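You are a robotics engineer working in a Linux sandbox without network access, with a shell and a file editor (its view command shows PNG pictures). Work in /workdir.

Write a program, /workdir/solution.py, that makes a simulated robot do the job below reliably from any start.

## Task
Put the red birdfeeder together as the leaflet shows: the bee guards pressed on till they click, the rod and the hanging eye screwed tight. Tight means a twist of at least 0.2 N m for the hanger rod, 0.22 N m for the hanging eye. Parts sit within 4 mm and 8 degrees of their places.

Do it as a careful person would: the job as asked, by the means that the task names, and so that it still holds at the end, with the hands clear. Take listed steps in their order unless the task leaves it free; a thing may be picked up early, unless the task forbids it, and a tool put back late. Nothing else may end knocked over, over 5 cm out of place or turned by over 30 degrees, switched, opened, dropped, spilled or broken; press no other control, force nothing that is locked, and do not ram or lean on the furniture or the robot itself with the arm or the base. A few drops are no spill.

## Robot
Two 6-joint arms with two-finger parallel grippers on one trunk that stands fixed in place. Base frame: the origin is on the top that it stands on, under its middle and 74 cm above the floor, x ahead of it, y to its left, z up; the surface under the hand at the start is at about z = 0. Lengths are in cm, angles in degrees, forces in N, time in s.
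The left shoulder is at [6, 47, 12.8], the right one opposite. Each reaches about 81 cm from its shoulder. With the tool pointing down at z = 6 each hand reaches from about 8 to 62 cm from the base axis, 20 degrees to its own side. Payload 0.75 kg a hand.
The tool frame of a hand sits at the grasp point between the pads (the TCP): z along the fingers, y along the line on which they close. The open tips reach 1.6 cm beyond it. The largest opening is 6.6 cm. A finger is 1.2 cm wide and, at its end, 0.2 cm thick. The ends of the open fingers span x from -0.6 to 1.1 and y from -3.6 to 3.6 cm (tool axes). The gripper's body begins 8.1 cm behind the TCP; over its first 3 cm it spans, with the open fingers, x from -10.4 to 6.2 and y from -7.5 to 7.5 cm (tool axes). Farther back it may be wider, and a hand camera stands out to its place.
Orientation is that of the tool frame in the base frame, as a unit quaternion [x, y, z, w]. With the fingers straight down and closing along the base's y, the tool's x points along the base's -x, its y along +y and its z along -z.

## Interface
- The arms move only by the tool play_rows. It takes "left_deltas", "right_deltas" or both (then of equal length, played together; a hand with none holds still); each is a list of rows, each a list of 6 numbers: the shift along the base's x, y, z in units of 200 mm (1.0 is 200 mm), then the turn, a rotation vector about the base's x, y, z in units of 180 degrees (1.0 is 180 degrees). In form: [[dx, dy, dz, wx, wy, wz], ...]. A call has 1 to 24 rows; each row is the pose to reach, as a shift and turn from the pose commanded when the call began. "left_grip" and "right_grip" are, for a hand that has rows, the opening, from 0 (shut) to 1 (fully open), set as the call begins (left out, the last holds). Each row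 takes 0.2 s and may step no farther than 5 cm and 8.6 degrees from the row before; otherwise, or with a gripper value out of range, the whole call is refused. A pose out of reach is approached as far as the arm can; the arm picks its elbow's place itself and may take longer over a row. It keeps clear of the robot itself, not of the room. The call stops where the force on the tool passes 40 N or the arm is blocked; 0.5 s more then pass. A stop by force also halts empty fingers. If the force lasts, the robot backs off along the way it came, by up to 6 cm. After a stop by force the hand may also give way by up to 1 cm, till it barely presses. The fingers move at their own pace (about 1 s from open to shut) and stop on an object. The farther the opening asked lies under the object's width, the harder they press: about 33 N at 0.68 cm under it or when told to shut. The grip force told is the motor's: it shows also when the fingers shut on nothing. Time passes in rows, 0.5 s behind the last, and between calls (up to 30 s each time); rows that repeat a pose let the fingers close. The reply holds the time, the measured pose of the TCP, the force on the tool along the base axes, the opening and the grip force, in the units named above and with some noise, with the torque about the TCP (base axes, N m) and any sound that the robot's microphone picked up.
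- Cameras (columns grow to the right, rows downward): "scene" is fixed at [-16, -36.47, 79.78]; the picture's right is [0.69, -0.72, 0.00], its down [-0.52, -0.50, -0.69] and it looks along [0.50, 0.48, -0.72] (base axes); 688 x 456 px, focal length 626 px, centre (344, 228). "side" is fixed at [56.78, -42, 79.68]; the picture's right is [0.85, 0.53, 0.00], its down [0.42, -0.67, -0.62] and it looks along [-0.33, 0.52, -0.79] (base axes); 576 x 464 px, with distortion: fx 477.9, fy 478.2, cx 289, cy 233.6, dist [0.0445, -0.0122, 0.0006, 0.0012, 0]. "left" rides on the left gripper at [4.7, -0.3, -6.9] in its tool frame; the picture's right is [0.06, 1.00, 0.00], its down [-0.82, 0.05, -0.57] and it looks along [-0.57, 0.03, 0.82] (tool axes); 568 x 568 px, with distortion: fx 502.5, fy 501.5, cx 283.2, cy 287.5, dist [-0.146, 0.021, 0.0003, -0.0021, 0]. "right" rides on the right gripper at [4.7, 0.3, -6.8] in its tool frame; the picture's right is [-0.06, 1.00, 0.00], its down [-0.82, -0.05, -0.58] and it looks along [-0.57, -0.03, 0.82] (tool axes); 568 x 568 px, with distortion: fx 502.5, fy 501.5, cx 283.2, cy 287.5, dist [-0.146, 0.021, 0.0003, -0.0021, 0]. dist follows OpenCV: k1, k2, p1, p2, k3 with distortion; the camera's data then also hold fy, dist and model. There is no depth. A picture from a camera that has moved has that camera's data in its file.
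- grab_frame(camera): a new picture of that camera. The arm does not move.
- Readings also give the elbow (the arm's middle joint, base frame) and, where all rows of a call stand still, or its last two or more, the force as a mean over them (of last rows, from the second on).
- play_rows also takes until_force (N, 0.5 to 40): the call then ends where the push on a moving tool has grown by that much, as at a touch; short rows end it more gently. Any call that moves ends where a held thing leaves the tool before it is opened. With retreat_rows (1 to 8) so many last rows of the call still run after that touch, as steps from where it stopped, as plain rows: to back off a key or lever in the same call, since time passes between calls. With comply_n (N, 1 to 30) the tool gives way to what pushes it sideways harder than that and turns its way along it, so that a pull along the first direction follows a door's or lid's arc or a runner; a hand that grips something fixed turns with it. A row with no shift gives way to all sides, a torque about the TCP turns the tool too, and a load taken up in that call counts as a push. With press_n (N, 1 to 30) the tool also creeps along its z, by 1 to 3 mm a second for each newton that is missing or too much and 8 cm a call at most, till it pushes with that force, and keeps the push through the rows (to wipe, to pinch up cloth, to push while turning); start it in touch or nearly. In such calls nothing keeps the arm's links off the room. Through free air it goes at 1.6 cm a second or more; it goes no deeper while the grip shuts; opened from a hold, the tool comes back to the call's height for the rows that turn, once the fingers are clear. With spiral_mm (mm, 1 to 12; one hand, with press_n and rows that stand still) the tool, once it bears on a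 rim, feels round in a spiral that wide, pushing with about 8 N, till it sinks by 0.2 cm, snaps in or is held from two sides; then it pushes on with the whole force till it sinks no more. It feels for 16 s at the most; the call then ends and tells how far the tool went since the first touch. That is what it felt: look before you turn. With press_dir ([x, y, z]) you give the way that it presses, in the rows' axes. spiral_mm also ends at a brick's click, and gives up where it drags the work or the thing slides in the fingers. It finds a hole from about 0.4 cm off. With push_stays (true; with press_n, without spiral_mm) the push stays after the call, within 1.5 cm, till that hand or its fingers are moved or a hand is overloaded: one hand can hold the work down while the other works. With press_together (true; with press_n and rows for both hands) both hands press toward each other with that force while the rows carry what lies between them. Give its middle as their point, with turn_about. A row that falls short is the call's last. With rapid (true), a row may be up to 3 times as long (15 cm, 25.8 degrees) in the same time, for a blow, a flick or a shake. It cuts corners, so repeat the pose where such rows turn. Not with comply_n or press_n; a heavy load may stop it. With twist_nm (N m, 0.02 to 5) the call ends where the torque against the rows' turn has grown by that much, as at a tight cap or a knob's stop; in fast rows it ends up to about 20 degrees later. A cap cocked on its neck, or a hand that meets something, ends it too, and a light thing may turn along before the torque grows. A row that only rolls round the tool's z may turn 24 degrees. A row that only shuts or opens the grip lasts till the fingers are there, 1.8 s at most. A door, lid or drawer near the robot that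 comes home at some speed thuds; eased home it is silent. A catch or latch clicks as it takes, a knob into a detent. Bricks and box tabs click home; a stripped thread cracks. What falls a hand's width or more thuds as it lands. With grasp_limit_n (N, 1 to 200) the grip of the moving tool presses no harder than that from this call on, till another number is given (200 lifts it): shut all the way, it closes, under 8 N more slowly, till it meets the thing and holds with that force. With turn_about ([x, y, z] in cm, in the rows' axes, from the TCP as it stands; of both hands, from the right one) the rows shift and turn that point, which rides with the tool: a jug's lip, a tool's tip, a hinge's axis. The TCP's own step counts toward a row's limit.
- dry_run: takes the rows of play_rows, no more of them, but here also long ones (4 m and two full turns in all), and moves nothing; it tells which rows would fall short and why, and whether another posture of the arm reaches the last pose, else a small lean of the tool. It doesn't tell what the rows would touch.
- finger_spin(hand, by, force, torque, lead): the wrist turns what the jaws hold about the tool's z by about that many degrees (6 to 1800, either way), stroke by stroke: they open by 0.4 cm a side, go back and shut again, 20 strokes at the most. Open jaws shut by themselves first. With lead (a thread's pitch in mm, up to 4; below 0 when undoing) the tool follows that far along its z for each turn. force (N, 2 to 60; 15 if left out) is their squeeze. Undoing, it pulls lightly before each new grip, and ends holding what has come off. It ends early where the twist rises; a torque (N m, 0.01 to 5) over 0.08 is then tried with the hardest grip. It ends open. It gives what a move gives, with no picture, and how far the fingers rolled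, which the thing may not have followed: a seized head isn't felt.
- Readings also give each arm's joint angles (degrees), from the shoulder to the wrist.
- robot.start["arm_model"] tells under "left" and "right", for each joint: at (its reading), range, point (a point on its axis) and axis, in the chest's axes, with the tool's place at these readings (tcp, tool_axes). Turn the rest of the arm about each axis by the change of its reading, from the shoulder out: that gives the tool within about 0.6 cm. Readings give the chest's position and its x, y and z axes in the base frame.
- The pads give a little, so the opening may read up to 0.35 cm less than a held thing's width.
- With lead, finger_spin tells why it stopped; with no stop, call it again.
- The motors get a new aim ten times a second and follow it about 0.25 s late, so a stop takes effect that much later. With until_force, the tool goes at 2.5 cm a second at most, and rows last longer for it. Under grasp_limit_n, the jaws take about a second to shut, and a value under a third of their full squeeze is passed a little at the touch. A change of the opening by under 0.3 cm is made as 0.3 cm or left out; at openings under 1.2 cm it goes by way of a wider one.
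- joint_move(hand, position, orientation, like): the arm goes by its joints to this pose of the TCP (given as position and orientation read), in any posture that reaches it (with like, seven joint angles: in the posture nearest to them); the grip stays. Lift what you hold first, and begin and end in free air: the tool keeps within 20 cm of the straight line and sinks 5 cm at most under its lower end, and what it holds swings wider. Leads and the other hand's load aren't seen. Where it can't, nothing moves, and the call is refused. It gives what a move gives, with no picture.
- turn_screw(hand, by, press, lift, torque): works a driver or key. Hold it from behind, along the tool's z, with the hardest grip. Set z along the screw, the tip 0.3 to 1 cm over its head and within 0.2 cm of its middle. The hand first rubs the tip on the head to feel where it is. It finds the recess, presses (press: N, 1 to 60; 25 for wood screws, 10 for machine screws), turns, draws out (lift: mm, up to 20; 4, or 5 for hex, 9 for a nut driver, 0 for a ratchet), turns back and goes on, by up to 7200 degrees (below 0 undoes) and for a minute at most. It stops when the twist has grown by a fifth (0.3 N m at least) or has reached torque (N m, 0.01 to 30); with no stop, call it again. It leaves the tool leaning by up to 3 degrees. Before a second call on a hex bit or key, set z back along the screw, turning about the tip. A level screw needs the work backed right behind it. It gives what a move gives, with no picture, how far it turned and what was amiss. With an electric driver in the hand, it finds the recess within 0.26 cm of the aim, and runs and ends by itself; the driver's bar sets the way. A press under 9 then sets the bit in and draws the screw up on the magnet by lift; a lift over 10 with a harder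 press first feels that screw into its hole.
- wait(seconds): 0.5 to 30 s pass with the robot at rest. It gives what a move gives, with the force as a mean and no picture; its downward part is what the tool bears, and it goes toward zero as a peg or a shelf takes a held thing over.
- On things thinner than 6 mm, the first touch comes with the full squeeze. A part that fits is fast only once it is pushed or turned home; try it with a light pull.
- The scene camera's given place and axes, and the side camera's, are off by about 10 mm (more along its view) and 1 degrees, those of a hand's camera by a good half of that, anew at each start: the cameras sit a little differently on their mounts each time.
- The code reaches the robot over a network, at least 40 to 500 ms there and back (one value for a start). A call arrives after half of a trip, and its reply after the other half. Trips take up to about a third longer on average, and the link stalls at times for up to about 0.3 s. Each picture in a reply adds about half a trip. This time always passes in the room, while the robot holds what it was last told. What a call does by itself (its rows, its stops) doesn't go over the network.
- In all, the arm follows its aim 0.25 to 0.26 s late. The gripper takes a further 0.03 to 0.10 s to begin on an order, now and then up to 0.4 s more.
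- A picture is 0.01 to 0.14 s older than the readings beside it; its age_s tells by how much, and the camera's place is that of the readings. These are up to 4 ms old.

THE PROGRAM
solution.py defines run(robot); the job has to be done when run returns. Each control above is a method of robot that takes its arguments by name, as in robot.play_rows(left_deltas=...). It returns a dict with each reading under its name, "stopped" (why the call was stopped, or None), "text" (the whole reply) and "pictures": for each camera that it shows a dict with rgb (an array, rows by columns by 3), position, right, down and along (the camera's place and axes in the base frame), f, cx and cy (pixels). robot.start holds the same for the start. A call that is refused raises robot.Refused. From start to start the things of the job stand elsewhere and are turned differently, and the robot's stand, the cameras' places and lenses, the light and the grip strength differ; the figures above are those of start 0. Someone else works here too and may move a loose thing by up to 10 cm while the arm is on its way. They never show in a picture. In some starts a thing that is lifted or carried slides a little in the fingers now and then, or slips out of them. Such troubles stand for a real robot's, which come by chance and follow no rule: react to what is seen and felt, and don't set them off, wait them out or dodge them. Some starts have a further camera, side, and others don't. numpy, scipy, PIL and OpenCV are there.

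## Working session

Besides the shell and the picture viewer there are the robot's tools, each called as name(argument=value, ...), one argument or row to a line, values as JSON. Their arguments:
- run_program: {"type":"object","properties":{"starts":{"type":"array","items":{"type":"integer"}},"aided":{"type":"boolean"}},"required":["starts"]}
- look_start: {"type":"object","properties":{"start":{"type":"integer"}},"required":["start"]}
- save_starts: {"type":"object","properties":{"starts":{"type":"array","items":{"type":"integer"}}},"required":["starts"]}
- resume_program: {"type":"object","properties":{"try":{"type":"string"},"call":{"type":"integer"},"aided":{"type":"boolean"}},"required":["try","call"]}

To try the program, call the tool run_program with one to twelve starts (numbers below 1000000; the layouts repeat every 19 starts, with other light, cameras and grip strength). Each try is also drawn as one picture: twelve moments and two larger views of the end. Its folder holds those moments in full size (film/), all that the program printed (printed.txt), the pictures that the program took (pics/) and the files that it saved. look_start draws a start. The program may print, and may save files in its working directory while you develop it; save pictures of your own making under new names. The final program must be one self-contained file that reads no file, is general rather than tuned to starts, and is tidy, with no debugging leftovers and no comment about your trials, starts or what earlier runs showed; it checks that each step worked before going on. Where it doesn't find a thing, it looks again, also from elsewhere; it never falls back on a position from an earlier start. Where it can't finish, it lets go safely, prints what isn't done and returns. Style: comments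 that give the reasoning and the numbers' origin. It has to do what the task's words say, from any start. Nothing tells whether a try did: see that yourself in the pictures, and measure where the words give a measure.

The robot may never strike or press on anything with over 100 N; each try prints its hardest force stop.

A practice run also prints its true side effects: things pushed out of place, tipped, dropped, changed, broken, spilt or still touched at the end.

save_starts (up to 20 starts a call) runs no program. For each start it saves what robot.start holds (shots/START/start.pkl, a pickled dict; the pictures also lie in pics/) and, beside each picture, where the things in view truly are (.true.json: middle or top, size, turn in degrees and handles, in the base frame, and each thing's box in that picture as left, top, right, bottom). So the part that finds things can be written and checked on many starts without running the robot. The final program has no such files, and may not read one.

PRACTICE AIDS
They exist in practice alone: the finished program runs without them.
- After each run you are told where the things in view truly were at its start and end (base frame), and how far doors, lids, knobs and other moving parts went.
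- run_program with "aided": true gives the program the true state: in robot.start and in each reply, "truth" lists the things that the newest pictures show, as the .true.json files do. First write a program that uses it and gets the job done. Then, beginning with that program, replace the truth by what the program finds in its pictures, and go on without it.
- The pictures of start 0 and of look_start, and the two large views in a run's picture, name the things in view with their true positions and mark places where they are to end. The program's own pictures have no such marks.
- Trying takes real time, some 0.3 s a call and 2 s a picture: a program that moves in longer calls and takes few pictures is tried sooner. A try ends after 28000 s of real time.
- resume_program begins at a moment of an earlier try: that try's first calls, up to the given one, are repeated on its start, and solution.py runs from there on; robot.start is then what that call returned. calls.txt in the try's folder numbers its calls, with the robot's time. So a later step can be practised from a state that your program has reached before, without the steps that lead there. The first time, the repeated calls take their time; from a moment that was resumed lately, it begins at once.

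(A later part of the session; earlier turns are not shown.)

```bash
cd /workdir; cat src/80_job*; cat build.sh; cat dev/trace.py; cat dev/show.sh
```

```text
# -------------------------------------------------------------------- the job

@dataclass
class Seat:
    """How a kind of part goes onto the feeder. The heights were measured with the fingers."""
    target: Kind            # what it is put over
    top: float              # the height of that
    foot: float             # the height of the part's foot once it is on
    home: float = None      # and once it is pressed or screwed home
    lean: tuple = (-24, 24)         # how far the hand may lean
    sight: tuple = (-0.25, 0, 1)    # a line of sight past the held part, in the tool frame


# Leaning back, the camera could not see past the cover; leaning more with a guard, the tips would meet its flower.
SEATS = {COVER: Seat(POST, 6.85, 2.6, lean=(0, 8), sight=(-1.66, 0, 1)),
         FLOWER: Seat(PEG, 5.4, 3.8),
         GUARD: Seat(PEG, 5.4, 5.3, 4.6, lean=(-16, 16)),
         ROD: Seat(STUD, 6.85, 6.1, 5.5, lean=(0, 0)),
         MOAT: Seat(ROD_TOP, 16.5, 12.7, sight=(-0.24, 0.35, 1)),
         EYE: Seat(ROD_TIP, 16.5, 15.6, 15.3, lean=(0, 0))}
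# An upright hand reaches over the rod's top up to 52 cm from its shoulder; the feeder may yet slide.
WORK_REACH = 50.5
# The reading of the twist holds 0.05 N m of the wrist's own friction. This leaves 0.28 N m in
# the thread, a quarter more than the eye needs.
TIGHT = 0.33


class Job(Hands):
    def __init__(self, robot):
        super().__init__(robot)
        self.pegs = None        # their places, and how many parts each one bears, while that is sure

    @property
    def dish(self):
        return max(self.candidates(DISH), key=lambda part: part.sightings)

    @property
    def main(self):
        """The arm that does the screwing."""
        return self.nearest(self.dish.place)

    def inspect(self, arm):
        """Look at the feeder from above, while it has no rod: where it is, and what is on it."""
        dish = self.dish
        shot = self.regard(arm, dish.place + 5 * UP, 19)
        covered = COVER.shows(shot, dish.place + SEATS[COVER].foot * UP) > 0.8
        middle = (STUD if covered else POST).measure(shot, dish.place + SEATS[COVER].top * UP, 1.5)
        if not middle:
            dish.sightings = 0
            raise Trouble("the feeder isn't where it was")
        dish.place = at_height(middle.place, 0)
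        self.loose[COVER.name] = int(not covered)
        if not covered:
            return
        # The five pegs stand 5 cm from the middle. Each has a dark dot on top, unless a guard hides it.
        round_about = dish.place + circle(5.0, 0, 5 * 72)

        def mean(colour, points):
            return shot.read(shot.project(round_about[:, None] + points), shot.tint(colour)).mean(1)

        flower, guard = mean("white", circle(0.95, 4.75, 16)), mean("yellow", circle(0.4, 6.33, 16))
        dot = mean("dim", circle(0.07, 5.4, 4)) - mean("dim", circle(0.27, 5.4, 8))
        pegs = (flower + guard + 2 * dot).reshape(5, 72).sum(0).argmax() + 72 * np.arange(5)
        parts = np.where(guard[pegs] > 0.4, 2, flower[pegs] > 0.5)
        DBG.append(('pegs', flower[pegs], guard[pegs], dot[pegs]))
        if (dot[pegs][parts == 0] > 0.08).sum() < (parts == 0).sum() - 2:
            raise Trouble("the cover's pegs aren't to be seen")
        self.pegs = round_about[pegs], parts
        self.loose[FLOWER.name], self.loose[GUARD.name] = (parts < 1).sum(), (parts < 2).sum()

    def lookout(self, arm, kind, place, R, held):
        """Where the TCP has to be for the camera to see a place of the feeder past the held part."""
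        seat = SEATS[kind]
        sight, camera = R @ seat.sight, R @ arm.camera[0]
        z = self.room.top + 1.2 - held[..., 2:] + camera[..., 2:]
        return place + seat.top * UP + sight * (z - seat.top) / sight[..., 2:] - camera

    def fits(self, arm, kind, places, without):
        """The cost of setting a part on the feeder, by place, lean and yaw."""
        shape, places, without = hand(kind.opening, kind), places[:, None, None], [self.dish, *without]
        seated = places + SEATS[kind].foot * UP + grasp(kind, AXES)
        poses = [seated, seated + hover(kind, AXES), self.lookout(arm, kind, places, AXES, -grasp(kind, AXES))]
        cost = np.max([self.room.cost(arm, p, AXES, shape, without) for p in poses], 0)
        cost[:, (LEANS < SEATS[kind].lean[0]) | (LEANS > SEATS[kind].lean[1])] = np.inf
        return cost

    def routes(self, kind, places, part):
        """The arms that may set a part on the places, what that costs them, and what it costs from other spots."""
        arms = [self.main] if kind in (ROD, EYE) else self.arms
        fits = np.array([self.fits(arm, kind, places, [part]) for arm in arms])
        setting = fits.min((1, 3))[:, None, :, None]

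        def onward(spots):
            cost = (np.array([self.room.holds(arm, kind, spots, [part]) for arm in arms]) + setting).min((0, 2))
            return np.minimum(cost, np.roll(cost, len(YAWS) // 2, 1)) if not kind.round else cost.min(1)[:, None] + 0 * YAWS

        return arms, fits, onward

    def fetch(self, kind, places):
        """Pick up a part with an arm that can set it on one of the places; gives the arm, place and axes.

        Where no arm can do both with ease, the part is first moved to a spot that suits.
        """
        parts, moved = self.candidates(kind), False
        while True:
            plans = []
            for part in parts:
                arms, fits, onward = self.routes(kind, places, part)
                cost = np.array([self.room.grips(arm, part) for arm in arms]) + fits.min((1, 3))[..., None]
                # Far parts go first, while the pegs that their arm can reach are still free.
                rank = min(cost.min(), 99) if cost.min() > 4 else -apart(part.place, self.main.shoulder)
                plans.append((rank, part, cost, fits, onward))
            _, part, cost, fits, onward = min(plans, key=lambda plan: plan[0])
            if moved or cost.min() <= 4 or not self.carry(part, onward, cost.min() + 1):
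                break
            parts, moved = [part], True
        if not np.isfinite(cost.min()):
            raise Trouble(f"no arm gets the {kind.name} to its place")
        a, lean, yaw = least(cost)
        place, second = least(fits[a, :, lean])
        self.pick(arms[a], part, AXES[lean, yaw])
        return arms[a], places[place], AXES[lean, second]

    def sight(self, arm, place, R):
        """Look past the held part at where it is to go; gives the top of that."""
        kind, seat = arm.load.kind, SEATS[arm.load.kind]
        self.travel(arm, self.lookout(arm, kind, place, R, R @ arm.held), R)
        shot = arm.look()
        yaw = arm.load.yaw + bearing(-R[:, 0]) - bearing(-arm.upright[:, 0])
        held = kind.measure(shot, arm.spot(arm.held), 0.5, yaw, held=True)
        if not held or apart(held.place, arm.spot(arm.held)) > 0.12:
            raise Trouble(f"the {kind.name} has moved in the fingers")
        target = seat.target.measure(shot, at_height(place, seat.top), 0.9)
        if not target:
            self.dish.sightings = 0
            raise Trouble(f"the {seat.target.name} isn't where it was")
        # The flat view past the cover can only confirm the place.
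        return at_height(place, seat.top) if kind is COVER else target.place

    def insert(self, arm, target, R):
        """Lower the held part over the target; tells whether it went down to its seat."""
        seat = SEATS[arm.load.kind]
        arm.approach(target, arm.held, R, 0.04)
        # A part that misses stays on top, where the soft arm presses it with 9 N for each cm too far.
        entry = max(seat.foot, seat.top - 0.7)
        if arm.sink(arm.held, entry - 0.2) > 0.55:
            return False
        if entry > seat.foot:
            arm.move(at_height(target, seat.foot - 0.3) - R @ arm.held, R, step=0.5, until_force=10)
            arm.sink(arm.held, seat.foot - 0.25)
        return abs(arm.spot(arm.held)[2] - seat.foot) < 0.4

    def press(self, arm):
        """Press the held guard till it clicks. The push leans inward, since the pegs stand near the dish's tipping edge."""
        way = unit(0.18 * unit(at_height(self.dish.place - arm.spot(arm.held), 0)) - UP)
        for force in range(12, 55, 5):
            reply = arm.push(force * way)
            clicked = any(word in reply["text"].partition("heard")[2] for word in ("snap", "click"))
            if clicked or reply["stopped"] or -arm.force @ way > 33:       # a call is stopped at 40 N
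                break
        arm.ease()
        return clicked

    def mount(self, kind, places):
        """Set a part on one of the places; gives the arm, which still holds it."""
        arm, place, R = self.fetch(kind, places)
        self.pegs = None
        for _ in range(3):
            target = self.sight(arm, place, R)
            if self.insert(arm, target, R) and (kind is not GUARD or self.press(arm)):
                self.loose[kind.name] -= 1
                if SEATS[kind].target is not PEG:
                    self.dish.place = at_height(target, 0)
                return arm
            self.lift(arm, self.room.top + 1.2)
        raise Trouble(f"the {kind.name} doesn't go on")

    def regrip(self, arm, kind, foot):
        """Find the part that is being screwed, and close the fingers squarely on it."""
        yaw = bearing(-arm.pose()[1][:, 0])
        seen = kind.measure(arm.look(), at_height(self.dish.place, foot), 0.8, yaw, held=True)
        if not seen:
            raise Trouble(f"the {kind.name} isn't on the feeder")
        self.dish.place = at_height(seen.place, 0)
        target = seen.place + kind.grip[1] * UP
        arm.approach(target, kind.pad, tool_axes(yaw if kind.round else seen.yaw), 0.08)
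        arm.sink(kind.pad, target[2])
        arm.grip(0)
        if abs(arm.width - kind.width) > 0.35:
            raise Trouble(f"the fingers didn't close on the {kind.name} as they should")

    def screw(self, arm, kind):
        """Screw the part in the hand tight, stroke by stroke.

        Only the table's friction holds the feeder, with 0.02 N m for each N of push. So quick
        strokes under a light push run the thread down, and slow ones under a firm push tighten it.
        """
        seat, turned, firm = SEATS[kind], 0.0, 0
        period = 10 if kind.round else 180      # the eye's ring has to pass between the fingers
        for _ in range(30):
            arm.load, before = None, arm.spin_left()
            arm.bear(-UP * (13 + 4 * firm if firm else 10))
            if firm:
                reply = arm.spin(min(before, 75), step=3, twist_nm=TIGHT - 0.01)
            else:
                reply = arm.spin(before, twist_nm=0.15)
            turned, twist = turned + before - arm.spin_left(), arm.torque[2]
            firm = min(firm + 1, 4) if reply["stopped"] or twist > 0.15 else 0
            tight = firm > 1 and twist >= TIGHT
            arm.ease()
            arm.grip(kind.opening)
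            if tight:
                p, R = arm.pose()
                arm.move(p + hover(kind, R), step=2.0)
                return
            arm.spin(-((330 - arm.spin_left()) // period * period))
            self.regrip(arm, kind, max(seat.foot - turned / 3600, seat.home))        # the pitch is 1 mm
        raise Trouble(f"the {kind.name} doesn't get tight")

    # The steps. Each starts from what is seen, so that it can be taken up again after any trouble.

    def place_dish(self):
        """Leave the dish where it is, unless no arm could work over the top of its rod there."""
        dish = self.dish
        if apart(dish.place, self.main.shoulder) > WORK_REACH:
            handy = self.nearest(self.candidates(COVER)[0].place)

            def onward(spots):
                far = [np.linalg.norm((spots - arm.shoulder)[:, :2], axis=1) for arm in self.arms]
                cost = np.min([np.where(f < WORK_REACH - 1, 3.0 * (arm is not handy), np.inf) for f, arm in zip(far, self.arms)], 0)
                return (cost + 0.5 * np.linalg.norm(spots - dish.place, axis=1))[:, None] + 0 * YAWS

            if not self.carry(dish, onward, 20):
                raise Trouble("there is no room for the dish within reach")
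        self.inspect(self.main)

    def fit_cover(self):
        if self.loose[COVER.name]:
            self.release(self.mount(COVER, self.dish.place[None]))
        self.inspect(self.main)
        if self.loose[COVER.name]:
            raise Trouble("the cover isn't on the dish")

    def fit_on_peg(self, kind, left):
        """Add flowers or guards till only so many are left."""
        under = [FLOWER, GUARD].index(kind)
        if not self.pegs:
            self.inspect(self.main)
        if self.loose[kind.name] > left:
            places, parts = self.pegs
            if under not in parts:
                raise Trouble(f"no peg is ready for a {kind.name}")
            arm = self.mount(kind, places[parts == under])
            self.release(arm)
            self.inspect(arm if apart(arm.shoulder, self.dish.place) < 60 else self.main)
        if self.loose[kind.name] > left:
            raise Trouble(f"the {kind.name} isn't on its peg")

    def fit_rod(self):
        arm = self.mount(ROD, self.dish.place[None])
        self.room.top = SEATS[ROD].foot + ROD.height
        self.screw(arm, ROD)
        self.room.top = SEATS[MOAT].top

    def fit_moat(self):
        self.release(self.mount(MOAT, self.dish.place[None]))

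    def fit_eye(self):
        part, places = self.candidates(EYE)[0], self.dish.place[None]
        onward = self.routes(EYE, places, part)[2]
        if part.kind is LYING_EYE and not self.carry(part, onward, 9, stand=True):
            # Lay it down afresh, where the tilted hand has room for it.
            self.carry(part, lambda spots: self.room.holds(self.main, LYING_EYE, spots, [part], TILTED)[:, 0])
            if not self.carry(part, onward, stand=True):
                raise Trouble("there is no room to stand the eye up")
        arm = self.mount(EYE, places)
        self.room.top = SEATS[EYE].foot + EYE.height
        self.screw(arm, EYE)

    def recover(self):
        """Free the working hand, and find whatever has gone missing."""
        arm, self.pegs = self.busy, None
        if arm:
            if arm.strain.any():
                arm.ease()
            if arm.load:
                arm.grip(0)
            if arm.load and arm.width < 0.8:
                arm.load.place, arm.load.sightings = at_height(arm.spot(arm.held), 0), 0
                self.room.parts.append(arm.load)
                arm.load = None
            if not arm.load:
                arm.grip(min(arm.width + 2.2, 6.6))
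            p, R = arm.pose()
            arm.move(arm.within_reach(p + 1.5 * UP, R))
            arm.reckon()
            if arm.load:
                self.put_aside(arm)
        for part in [part for part in self.room.parts if not part.sightings]:
            self.search(part.kind, part.place)

    def persist(self, step, *arguments):
        """Take a step, and take it up again after each trouble; tells whether it got done."""
        for attempt in range(8):
            try:
                if attempt:
                    self.recover()
                step(*arguments)
                return True
            except (Trouble, self.arms[0].robot.Refused) as trouble:
                print(f"Trouble: {trouble}.")
        return False

    def finish(self):
        if self.busy:
            self.rest(self.busy)


def run(robot):
    job = Job(robot)
    steps = [("looking the table over", job.survey), ("the dish", job.place_dish), ("the cover", job.fit_cover),
             *[(f"{kind.name} {5 - left}", job.fit_on_peg, kind, left) for kind in (FLOWER, GUARD) for left in range(4, -1, -1)],
             ("the rod", job.fit_rod), ("the moat", job.fit_moat), ("the eye", job.fit_eye)]
    while steps and job.persist(*steps[0][1:]):
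        steps.pop(0)
    if steps:
        print("Not done:", ", ".join(step[0] for step in steps))
        job.persist(job.recover)
    else:
        print("The feeder is put together.")
    job.persist(job.finish)
#!/bin/bash
# ./build.sh            -> final program
# ./build.sh dev [STOP] -> with logging (stop before step STOP)
# ./build.sh resume RUNDIR STEP [STOP] -> with logging, resuming at a step's saved state (prints the call to resume from)
cd /workdir
if [ -z "$1" ]; then cat src/*.py | grep -v DBG > solution.py
else cat src/*.py dev/trace.py > solution.py
  if [ "$1" = dev ] && [ -n "$2" ]; then echo "STOP = $2" >> solution.py; fi
  if [ "$1" = resume ]; then python3 - "$2" "$3" "$4" >> solution.py <<'P'
import sys,glob,base64,zlib
d,step,stop=sys.argv[1:]
f=glob.glob(f'runs/{d}/state_{int(step):02d}_*.z')[0]; call=int(f[:-2].split('_')[-1])
print('RESUME = (%d, %d, %r, %r)'%(int(step),call,base64.b64encode(open(f,'rb').read()),base64.b64encode(zlib.compress(open(f'runs/{d}/start.pkl','rb').read()))))
if stop: print('STOP =',stop)
print('resume from call',call,file=sys.stderr)
P
  fi
fi
python3 -m py_compile solution.py


# ===== development only: logging and resuming =====
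import pickle as _pk, sys as _sys, io as _io, zlib as _z, base64 as _b64, traceback as _tb, time as _time
np.set_printoptions(precision=2, suppress=True, linewidth=250)
_f = open('log.txt', 'w'); _S = dict(call=0, clock=0, truth=[], all={}); _SHOTS = []; RESUME = None
def say(*a): print(*a, file=_f, flush=True)
_print = print
def print(*a, **k):
    if 'file' not in k: say('PRINT', _S['call'], *a)
    _print(*a, **k)
class _Proxy:
    def __init__(s, r): s.r = r; s.start = r.start; s.Refused = r.Refused
    def __getattr__(s, n):
        def f(**k):
            _S['call'] += 1
            try: o = getattr(s.r, n)(**k)
            except s.Refused as e: say('   REFUSED', n, str(e)[:200]); raise
            _S['clock'] = o.get('clock', _S['clock'])
            if o.get('truth'): _S['truth'] = o['truth']
            return o
        return f
def _extra(o): return [l[:170] for l in o['text'].split('\n') if l.strip() and not l.startswith(('left_', 'right_', 'chest', 'clock', 'left joints', 'right joints'))]
_TN = {'dish': 'nectar dish', 'cover': 'feeder cover', 'flower': 'feeder flower', 'bee guard': 'bee guard', 'rod': 'hanger rod', 'moat': 'ant moat', 'eye': 'hanging eye'}
def _tr(name, near):
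    L = sorted([t for t in _S['truth'] if t['name'] == _TN.get(name)], key=lambda t: np.linalg.norm(np.array(t['centre']) - near))
    return 'T%s y%.0f t%.0f' % (np.array([*L[0]['centre'][:2], L[0]['foot_top_z'][0]]), L[0]['yaw'], L[0]['tilt']) if L else ''
def _who(n=2):
    fr = _sys._getframe(n); names = []
    while fr and len(names) < 2:
        if fr.f_code.co_name not in ('go', 'follow', 'move', 'g', 'f') and not fr.f_code.co_name.startswith('_'): names.append(fr.f_code.co_name)
        fr = fr.f_back
    return '<'.join(names)
_play0 = Arm.play
def _play(self, rows, opening=None, **k):
    o = _play0(self, rows, opening, **k); p, R = self.pose()
    L = ('foot %s %s' % (self.spot(self.held), _tr(self.load.kind.name, self.spot(self.held)))) if self.load else ''
    say('  %d %.0f' % (_S['call'], _S['clock']), self.side[0], _who(), p, 'tl', np.round(R[:2, 2] * 57.3, 1), 'y%.0f' % bearing(-R[:, 0]), 'F', self.force, 'Tz%.2f' % self.torque[2], 'w%.2f' % self.width, L, k or '', *_extra(o))
    return o
Arm.play = _play
_look0 = Arm.look
def _look(self):
    s = _look0(self); s.call = _S['call']
    _SHOTS.append(dict(call=_S['call'], tag=_who(), side=self.side, q=self.q.copy(), errors=self.errors.copy(), width=self.width, truth=_S['truth'],
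                       load=self.load and (self.load.kind.name, self.load.yaw, self.held, self.upright)))
    _pk.dump(_SHOTS, open('shots.pkl', 'wb')); return s
Arm.look = _look
_meas0 = Kind.measure
def _meas(self, shot, guess, reach, yaw=None, held=False):
    DBG.clear(); r = _meas0(self, shot, guess, reach, yaw, held)
    if _sys._getframe(1).f_code.co_name != 'find':
        say('  MEAS', shot.call, _who(), self.name, 'held' * held, 'guess', np.array(guess), '->', None if r is None else (r.place - guess)[:2], '' if r is None or self.round else 'yaw %.0f/%.0f' % (r.yaw, yaw),
            ' '.join('%s:%s' % (d[1], ','.join('%.2f' % x for x in d[2:])) for d in DBG), _tr(self.name if self.name in _TN else 'dish', guess))
        _SHOTS[-1].setdefault('meas', []).append((next(k for k, v in globals().items() if v is self), np.array(guess), reach, yaw, held)); _pk.dump(_SHOTS, open('shots.pkl', 'wb'))
    return r
Kind.measure = _meas
def _wrap(cls, name, show=None):
    f0 = getattr(cls, name)
    def g(self, *a, **k):
        say('>', name, _S['call'], *[x.side if isinstance(x, Arm) else x.name if isinstance(x, Kind) else '%s%s' % (x.kind.name, x.place) if isinstance(x, Part) else
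                                     ('lean%.0f' % -np.degrees(np.arcsin(x[2, 0])) if x.shape == (3, 3) else x if x.shape == (3,) else '') if isinstance(x, np.ndarray) else '' for x in a])
        r = f0(self, *a, **k)
        if show: say('<', name, show(self, r))
        return r
    setattr(cls, name, g)
for _n in ('pick', 'put', 'sight', 'screw', 'recover', 'search'): _wrap(Job, _n)
for _n in ('insert', 'press'): _wrap(Job, _n, lambda s, r: r)
_wrap(Job, 'inspect', lambda s, r: (s.pegs and s.pegs[1], DBG[-1:] if s.pegs else ''))
_wrap(Job, 'survey', lambda s, r: ([a.errors for a in s.arms], [(p.kind.name, p.place[:2], p.sightings) for p in s.room.parts]))
_cal0 = calibrate
def calibrate(*a):
    r = _cal0(*a); say('CAL', r); return r
class _P(_pk.Pickler):
    def persistent_id(s, o):
        if isinstance(o, _Proxy): return 'robot'
        if isinstance(o, Kind) or (isinstance(o, type) and o in (Arm, Room, Part, Job)): return next(k for k, v in globals().items() if v is o)
_persist0 = Job.persist
def _persist(self, step, *a):
    _S['step'] = _S.get('step', -1) + 1
    if RESUME and _S['step'] < RESUME[0]: return True
    if RESUME and _S['step'] == RESUME[0]:
        rb = self.arms[0].robot; u = _pk.Unpickler(_io.BytesIO(_z.decompress(_b64.b64decode(RESUME[2])))); u.persistent_load = lambda k: rb if k == 'robot' else globals()[k]
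        vars(self).update(u.load()); _S['call'] = RESUME[1]
    if STOP is not None and _S['step'] >= STOP: return True
    b = _io.BytesIO(); _P(b).dump(vars(self)); open('state_%02d_%d.z' % (_S['step'], _S['call']), 'wb').write(_z.compress(b.getvalue()))
    say('STEP', _S['step'], step.__name__, 'call', _S['call'], 'clock', _S['clock'])
    return _persist0(self, step, *a)
Job.persist = _persist
STOP = None
_run0 = run
def run(robot):
    if RESUME: robot.start.update(_pk.loads(_z.decompress(_b64.b64decode(RESUME[3]))))
    _pk.dump({k: ({c: {x: y for x, y in p.items() if x != 'rgb'} for c, p in v.items()} if k == 'pictures' else v) for k, v in robot.start.items()}, open('start.pkl', 'wb'))
    try: _run0(_Proxy(robot))
    except Exception: say(_tb.format_exc()); raise
    say('END', _S['call'], _S['clock'])
#!/bin/bash
# show.sh RUN FROM TO : compact log lines by call number
awk -v a=$2 -v b=$3 '{ if ($1 ~ /^[0-9]+$/) n=$1; if (n>=a && n<=b) print }' /workdir/runs/$1/log.txt | grep -v "< survey" | sed -e 's/  */ /g; s/\[ /[/g; s/ \]/]/g; s/array(//g; s/, dtype=float32)//g; s/<[a-z_]* / /' | cut -c1-${4:-210}
```

```bash
cd /workdir; ls runs/ | tail -20; ls runs/016_start19 | head -30; grep -n "STEP\|PRINT\|< insert" runs/016_start19/log.txt
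```

```text
009_start0
010_start0
011_start0
012_start0
013_start0
014_start0
015_start19
015_start20
015_start21
015_start22
015_start23
015_start24
015_start25
015_start26
015_start27
015_start28
015_start29
015_start30
016_start19
016_start25
calls.txt
film
film.png
log.txt
pics
printed.txt
shots.pkl
solution.py
start.pkl
state_00_0.z
state_01_37.z
state_02_40.z
state_03_65.z
state_04_150.z
1:STEP 0 g call 0 clock 0
32:STEP 1 place_dish call 37 clock 61.0
38:STEP 2 fit_cover call 40 clock 83.1
63:< insert True
70:STEP 3 fit_on_peg call 65 clock 111.7
94:< insert False
109:< insert False
124:< insert False
126:PRINT 108 Trouble: the flower doesn't go on.
168:< insert True
176:STEP 4 fit_on_peg call 150 clock 225.4
201:< insert True
208:PRINT 175 The feeder is put together.
```

```bash
cd /workdir; dev/show.sh 016_start19 66 108 200; dev/show.sh 016_start19 134 175 200
```

```text
 66 114 l travel [36.05 44.53 25.07] tl [-9.8 0.6] y-5 F [0.7 -0.6 -1.4] Tz0.04 w6.60 
 67 120 r travel [50.64 -10.61 6.36] tl [22.1 -5.9] y165 F [1. 0.2 0.6] Tz0.00 w6.60 
 MEAS 69 pick flower guess [53.62 -11.59 0.] -> [-0.1 0.01] hole:0.78,0.95 probe:1.11 T[53.5 -11.8 0.] y-121 t0
 70 122 r approach [53.23 -11.12 3.] tl [23.3 -5.6] y164 F [-2.1 -2.1 1.] Tz-0.02 w5.50 
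 71 123 r sink [53.32 -10.99 2.82] tl [23.6 -5.] y164 F [0.9 0.9 2.4] Tz0.02 w5.50 
 72 124 r aim [52.82 -11.4 2.31] tl [22.1 -6.4] y164 F [-0.6 -0.5 0.7] Tz0.03 w5.50 
 73 125 r sink [52.8 -11.4 2.29] tl [22. -6.4] y164 F [0.8 0.2 0.6] Tz0.00 w5.50 
 74 126 r grip [52.63 -11.54 1.86] tl [21.4 -6.9] y164 F [-3.2 -2.9 0.8] Tz-0.01 w3.20 
 MEAS 75 pick flower held guess [53.52 -11.58 0.] -> [-0.11 -0.32] held:0.61 T[53.4 -12.1 0.] y-122 t0
 76 127 r lift [52.44 -11.74 3.28] tl [21.2 -7.2] y164 F [0.6 -0.1 -1.9] Tz-0.04 w3.20 foot [53.31 -11.93 1.4] T[53.2 -12.3 1.4] y-122 t1 
> sight 76 right [25.64 15.75 0.] lean-24
 77 132 r travel [22.22 13.12 10.45] tl [16.7 16.7] y-135 F [-1.4 -6.4 -1.] Tz-0.04 w3.20 foot [22.82 13.85 8.59] T[22.9 13.5 8.6] y-61 t1 
 MEAS 78 sight flower held guess [22.86 13.68 8.57] -> [0.02 -0.] held:0.68 T[22.9 13.5 8.6] y-61 t1
 MEAS 78 sight peg guess [25.64 15.75 5.4] -> [-0.02 0.09] hole:0.56,0.95 probe:1000.00 T[27.9 20.1 0.] y-5 t0
> insert 78 right [25.62 15.84 5.4] lean-24
 79 133 r approach [25.35 15.33 8.28] tl [16.7 17.5] y-135 F [-2.8 -8. -1.5] Tz0.02 w3.20 foot [25.95 16.08 6.44] T[26. 15.8 6.4] y-61 t2 
 80 134 r sink [25.31 15.32 7.8] tl [16.5 17.1] y-135 F [-1.8 -7.7 -2.] Tz-0.04 w3.20 foot [25.9 16.06 5.95] T[26. 15.8 6.] y-61 t2 
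 81 135 r aim [25.09 15.4 7.63] tl [15.8 17.3] y-135 F [1.4 3.4 0.9] Tz-0.03 w3.20 foot [25.66 16.14 5.78] T[25.7 15.9 5.8] y-60 t2 
 82 136 r aim [25.05 15.11 7.55] tl [15.7 16.4] y-135 F [-0.2 1.5 1.2] Tz0.03 w3.20 foot [25.61 15.83 5.68] T[25.7 15.5 5.7] y-61 t1 
 83 137 r aim [25.05 15.1 7.54] tl [15.7 16.4] y-135 F [1.1 0.5 0.4] Tz-0.01 w3.20 foot [25.61 15.82 5.67] T[25.7 15.5 5.7] y-61 t1 
 84 137 r aim [25.06 15.16 7.37] tl [15.6 16.5] y-135 F [0.1 4.2 0.7] Tz-0.03 w3.20 foot [25.61 15.88 5.5] T[25.7 15.6 5.6] y-61 t1 
 85 138 r sink [25.08 15.09 7.12] tl [15.7 16.2] y-135 F [-1.3 -7.4 1.3] Tz0.05 w3.20 foot [25.64 15.8 5.24] T[25.7 15.5 5.3] y-61 t1 
 insert False
 86 140 r lift [25.03 14.59 9.21] tl [15.7 15.] y-135 F [-0.5 -2.1 -1.8] Tz-0.04 w3.20 foot [25.59 15.26 7.32] T[25.7 15. 7.4] y-61 t1 
> sight 86 right [25.64 15.75 0.] lean-24
 87 141 r travel [22.47 13.39 9.73] tl [16.2 16.7] y-135 F [0.9 7.8 0.1] Tz0.04 w3.20 foot [23.04 14.11 7.87] T[23.1 13.8 7.9] y-60 t1 
 MEAS 88 sight flower held guess [23.06 13.91 7.89] -> [0.03 -0.] held:0.67 T[23.1 13.8 7.9] y-60 t1
 MEAS 88 sight peg guess [25.64 15.75 5.4] -> [0.02 -0.04] hole:0.55,0.94 probe:1000.00 T[27.9 20.1 0.] y-5 t0
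> insert 88 right [25.66 15.7 5.4] lean-24
 89 142 r approach [25.4 14.99 8.76] tl [17. 17.7] y-136 F [-1.6 -7.9 -0.4] Tz-0.01 w3.20 foot [26.01 15.75 6.92] T[26.1 15.4 6.9] y-61 t3 
 90 144 r sink [25.4 15.06 7.83] tl [16.8 17.1] y-135 F [-0.9 -3. -0.3] Tz0.01 w3.20 foot [26.01 15.8 5.99] T[26.1 15.5 6.] y-61 t2 
 91 144 r aim [25.21 15.13 7.72] tl [16.2 17.2] y-136 F [1.3 4. 1.3] Tz-0.03 w3.20 foot [25.79 15.87 5.86] T[25.8 15.6 5.9] y-61 t2 
 92 145 r aim [24.97 14.89 7.61] tl [15.5 16.6] y-136 F [-1.4 -8.2 -0.5] Tz-0.02 w3.20 foot [25.52 15.62 5.74] T[25.6 15.3 5.8] y-61 t2 
 93 146 r aim [25.22 15.08 7.78] tl [16.3 16.9] y-135 F [-0.5 -3.3 -0.6] Tz-0.03 w3.20 foot [25.8 15.82 5.92] T[25.9 15.5 6.] y-61 t2 
 94 147 r aim [25.03 15.12 7.69] tl [15.6 17.] y-136 F [-1.1 -1.9 0.4] Tz-0.02 w3.20 foot [25.59 15.86 5.83] T[25.7 15.6 5.9] y-61 t2 
 95 148 r aim [25.03 15.11 7.67] tl [15.6 17.] y-136 F [0.6 -2.3 0.2] Tz-0.02 w3.20 foot [25.59 15.85 5.81] T[25.7 15.5 5.8] y-61 t2 
 96 149 r sink [25.17 14.89 7.17] tl [16. 16.2] y-135 F [-2.9 -5.2 2.5] Tz-0.04 w3.20 foot [25.74 15.6 5.31] T[25.8 15.3 5.4] y-61 t1 
 insert False
 97 150 r lift [25.07 14.63 9.03] tl [15.6 15.5] y-135 F [-2.6 -6.5 -0.1] Tz-0.03 w3.20 foot [25.63 15.31 7.15] T[25.7 15. 7.2] y-61 t1 
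> sight 97 right [25.64 15.75 0.] lean-24
 98 152 r travel [22.63 13.52 9.37] tl [16.3 16.3] y-135 F [1.4 8.1 1.2] Tz0.02 w3.20 foot [23.21 14.23 7.51] T[23.3 14. 7.6] y-60 t1 
 MEAS 99 sight flower held guess [23.25 14.07 7.54] -> [0.03 0.01] held:0.64 T[23.3 14. 7.6] y-60 t1
 MEAS 99 sight peg guess [25.64 15.75 5.4] -> [0.08 -0.14] hole:0.56,0.93 probe:1000.00 T[27.9 20.1 0.] y-5 t0
> insert 99 right [25.72 15.61 5.4] lean-24
 100 153 r approach [25.47 14.84 8.93] tl [17.1 17.5] y-136 F [-2.1 -7. -1.3] Tz-0.03 w3.20 foot [26.09 15.59 7.1] T[26.1 15.3 7.1] y-61 t3 
 101 154 r sink [25.43 14.93 8.31] tl [16.9 17.1] y-136 F [0. -1.9 0.1] Tz-0.02 w3.20 foot [26.04 15.67 6.46] T[26.1 15.4 6.5] y-61 t2 
 102 155 r aim [25.23 14.97 7.98] tl [16.3 17.1] y-136 F [-0.9 -5.3 -0.9] Tz0.04 w3.20 foot [25.81 15.71 6.13] T[25.9 15.4 6.1] y-61 t2 
 103 156 r aim [25.23 15.02 7.98] tl [16.3 17.2] y-136 F [-0.1 1.8 1.] Tz0.00 w3.20 foot [25.82 15.76 6.12] T[25.9 15.5 6.1] y-61 t2 
 104 156 r aim [25.04 14.89 7.72] tl [15.6 16.6] y-136 F [-1.5 -8.9 -0.9] Tz-0.02 w3.20 foot [25.61 15.62 5.85] T[25.7 15.3 5.9] y-62 t2 
 105 157 r aim [25.14 15.08 7.77] tl [15.9 17.1] y-136 F [-0.2 1.6 0.7] Tz-0.04 w3.20 foot [25.71 15.82 5.91] T[25.8 15.5 6.] y-61 t2 
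 106 158 r aim [25.29 14.93 7.67] tl [16.3 16.6] y-136 F [1.5 3.6 0.9] Tz-0.04 w3.20 foot [25.87 15.66 5.81] T[25.9 15.4 5.9] y-61 t2 
 107 159 r sink [25.26 14.82 7.27] tl [16.3 16.3] y-135 F [-1.2 -4.8 3.5] Tz0.06 w3.20 foot [25.84 15.54 5.4] T[25.9 15.2 5.5] y-61 t1 
 insert False
 108 161 r lift [25.08 14.58 9.07] tl [15.8 15.2] y-135 F [-2. -7.4 -0.8] Tz0.01 w3.20 foot [25.65 15.26 7.18] T[25.7 15. 7.3] y-61 t1 
PRINT 108 Trouble: the flower doesn't go on.
> recover 108
 135 204 r approach [25.62 15.23 8.23] tl [16.7 17.4] y-136 F [-2.9 -8.1 -0.9] Tz-0.04 w3.33 foot [26.06 15.81 6.46] T[26.1 15.5 6.4] y57 t2 
 136 205 r sink [25.61 15.33 8.03] tl [16.7 17.4] y-136 F [-1.5 -4.2 -0.4] Tz-0.03 w3.33 foot [26.06 15.91 6.26] T[26.1 15.6 6.3] y57 t2 
 137 206 r aim [25.41 15.11 7.42] tl [16.2 16.7] y-136 F [0.8 3.9 1.7] Tz0.03 w3.33 foot [25.84 15.66 5.64] T[25.9 15.4 5.7] y57 t1 
 138 207 r aim [25.24 15.07 7.33] tl [15.7 16.5] y-136 F [0.8 0.7 -0.1] Tz0.03 w3.33 foot [25.65 15.62 5.54] T[25.7 15.3 5.6] y57 t2 
 139 208 r aim [25.21 15.04 7.28] tl [15.5 16.4] y-136 F [-0.9 -5.2 -0.6] Tz-0.03 w3.33 foot [25.61 15.59 5.49] T[25.7 15.3 5.5] y57 t2 
 140 209 r aim [25.35 15.04 7.34] tl [15.9 16.5] y-136 F [-0.9 -2.6 0.3] Tz-0.02 w3.33 foot [25.77 15.59 5.55] T[25.8 15.3 5.6] y57 t1 
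 141 210 r aim [25.39 15.07 7.35] tl [16. 16.5] y-136 F [0.4 1. -0.1] Tz0.02 w3.33 foot [25.81 15.62 5.57] T[25.8 15.3 5.6] y57 t1 
 142 211 r sink [25.26 15.18 6.84] tl [15.6 16.4] y-136 F [0.5 1.7 1.7] Tz0.01 w3.33 foot [25.67 15.72 5.05] T[25.7 15.4 5.1] y57 t2 
 143 212 r insert [25.1 15.04 5.5] tl [16.7 16.3] y-134 F [2. 6.1 4.5] Tz0.02 w3.33 foot [25.54 15.58 3.72] T[25.6 15.3 3.8] y58 t0 {'until_force': 10}
 144 213 r sink [25.11 15.04 5.5] tl [16.8 16.5] y-135 F [-1. -6.2 5.] Tz0.02 w3.33 foot [25.56 15.59 3.72] T[25.6 15.3 3.8] y58 t0 
 insert True
 145 214 r grip [25.28 14.86 5.28] tl [17. 15.9] y-135 F [-0.2 -5.9 4.8] Tz0.09 w5.50 foot [25.73 15.38 3.5] T[25.2 15.6 3.8] y54 t0 
 146 215 r release [23.26 13.7 8.92] tl [15.9 15.7] y-134 F [2.1 8.6 1.2] Tz0.06 w5.53 
> inspect 146 left
 148 223 r travel [35.59 -44.58 25.26] tl [-8.8 -0.9] y5 F [-2.1 0.4 -2.1] Tz0.02 w6.60 
 149 225 l travel [28.79 19.33 15.58] tl [-16.7 16.7] y-45 F [-2.5 2.9 -0.4] Tz0.04 w6.60 
 MEAS 150 inspect stud guess [27.84 20.07 6.85] -> [-0.23 -0.17] body:0.79 probe:3.33 T[27.7 19.9 0.] y-5 t0
 inspect ([0, 0, 0, 1, 0]), [('pegs', [0., 0., 0., 1., 0.], [0., 0., 0., 0., 0.], [0.23, 0.21, 0.33, 0.62, 0.35])])
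STEP 4 fit_on_peg call 150 clock 225.4
> pick 150 left flower[46.68 -2.89 0.] lean24
 151 228 l travel [44.95 -0.81 6.68] tl [16.3 -16.3] y-45 F [-3.3 4.6 0.] Tz-0.04 w6.60 
 MEAS 153 pick flower guess [46.68 -2.89 0.] -> [0.05 -0.02] hole:0.61,0.85 probe:1.11 T[46.6 -3.1 0.] y-19 t0
 154 231 l approach [46.64 -2.82 3.21] tl [16.9 -17.2] y-45 F [-3.6 4.6 0.1] Tz0.01 w5.50 
 155 232 l sink [46.71 -2.81 2.73] tl [16.8 -16.9] y-45 F [-4. 3.5 0.] Tz0.02 w5.50 
 156 233 l sink [46.67 -2.78 2.27] tl [16.5 -16.7] y-45 F [-2. 3.4 0.6] Tz0.03 w5.50 
 157 234 l grip [46.78 -2.74 2.28] tl [16.7 -16.6] y-45 F [-3. 3.5 0.8] Tz-0.04 w3.30 
 MEAS 158 pick flower held guess [46.73 -2.9 0.] -> [0.18 0.12] held:0.81 T[46.8 -3. 0.] y-18 t0
 159 236 l lift [46.6 -2.6 3.27] tl [15.9 -16.] y-45 F [0.4 -0.2 -2.1] Tz0.02 w3.30 foot [46.67 -2.62 0.97] T[46.6 -2.8 0.9] y-18 t1 
> sight 159 left [32.14 22.01 0.] lean24
 160 239 l travel [32.08 22.3 10.72] tl [16.8 -16.9] y-45 F [1.5 -1. 0.] Tz0.04 w3.30 foot [32.19 22.24 8.42] T[32.2 22.1 8.5] y-19 t1 
 MEAS 161 sight flower held guess [32.21 22.2 8.46] -> [-0.02 0.01] held:0.44 T[32.2 22.1 8.5] y-19 t1
 MEAS 161 sight peg guess [32.14 22.01 5.4] -> [0.11 -0.08] hole:0.62,0.86 probe:1000.00 T[27.7 19.9 0.] y-5 t0
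> insert 161 left [32.26 21.93 5.4] lean24
 162 240 l approach [32.26 21.95 9.17] tl [17.9 -17.7] y-45 F [0.9 0.8 1.8] Tz0.01 w3.30 foot [32.42 21.86 6.87] T[32.3 21.7 6.8] y-19 t2 
 163 242 l sink [32.2 21.99 8.19] tl [17.2 -16.8] y-45 F [0.2 0.1 0.7] Tz-0.04 w3.30 foot [32.32 21.93 5.89] T[32.3 21.8 5.9] y-19 t1 
 164 243 l aim [32.08 21.92 8.04] tl [16.9 -16.9] y-45 F [-0.4 -0.6 1.] Tz0.01 w3.30 foot [32.19 21.86 5.74] T[32.1 21.7 5.8] y-18 t1 
 165 243 l aim [32.15 21.92 8.05] tl [17.2 -16.9] y-45 F [1.3 0.3 1.1] Tz0.02 w3.30 foot [32.27 21.85 5.75] T[32.2 21.7 5.8] y-19 t1 
 166 244 l aim [32.14 21.93 8.04] tl [17.1 -16.9] y-45 F [0.1 0.2 0.8] Tz0.06 w3.30 foot [32.26 21.87 5.74] T[32.2 21.7 5.8] y-19 t1 
 167 245 l aim [32.25 21.98 8.04] tl [17.4 -16.7] y-46 F [0.3 -0.7 1.1] Tz0.03 w3.30 foot [32.39 21.93 5.74] T[32.3 21.8 5.8] y-19 t1 
 168 246 l aim [32.15 22.01 7.99] tl [17.1 -16.6] y-45 F [0.1 0.9 0.5] Tz-0.01 w3.30 foot [32.28 21.96 5.69] T[32.2 21.9 5.7] y-19 t1 
 169 247 l sink [32.06 22.13 6.81] tl [16.1 -15.5] y-45 F [0.7 0.8 0.1] Tz0.02 w3.30 foot [32.14 22.13 4.51] T[32.1 22. 4.5] y-19 t2 
 170 248 l insert [32.44 21.84 6.05] tl [16.5 -16.6] y-45 F [0.2 1. 2.4] Tz0.03 w3.30 foot [32.55 21.79 3.75] T[32.5 21.7 3.8] y-19 t1 {'until_force': 10}
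 171 249 l sink [32.5 21.8 6.04] tl [16.8 -16.7] y-45 F [-1.9 1.1 7.6] Tz0.04 w3.30 foot [32.61 21.75 3.74] T[32.6 21.6 3.8] y-19 t0 
 insert True
 172 251 l grip [32.51 21.78 6.02] tl [16.8 -16.9] y-45 F [-0.7 1. 0.5] Tz-0.05 w5.50 foot [32.63 21.72 3.72] T[32.5 21.6 3.8] y-19 t0 
 173 252 l release [30.96 23.4 10.54] tl [16.6 -16.6] y-45 F [-0.4 0.4 -1.6] Tz0.02 w5.50 
> inspect 173 left
 174 255 l travel [28.27 18.92 15.67] tl [-11.4 20.4] y-60 F [-2.5 2.8 -0.7] Tz0.04 w6.60 
 MEAS 175 inspect stud guess [27.61 19.9 6.85] -> [0.09 -0.01] body:0.64 probe:3.33 T[27.8 19.8 0.] y-6 t0
 inspect ([1, 0, 0, 1, 0]), [('pegs', [1., 0., 0., 1., 0.], [0., 0., 0., 0., 0.], [0.28, 0.38, 0.4 , 0.55, 0.32])])
PRINT 175 The feeder is put together.
END 175 255.1
```

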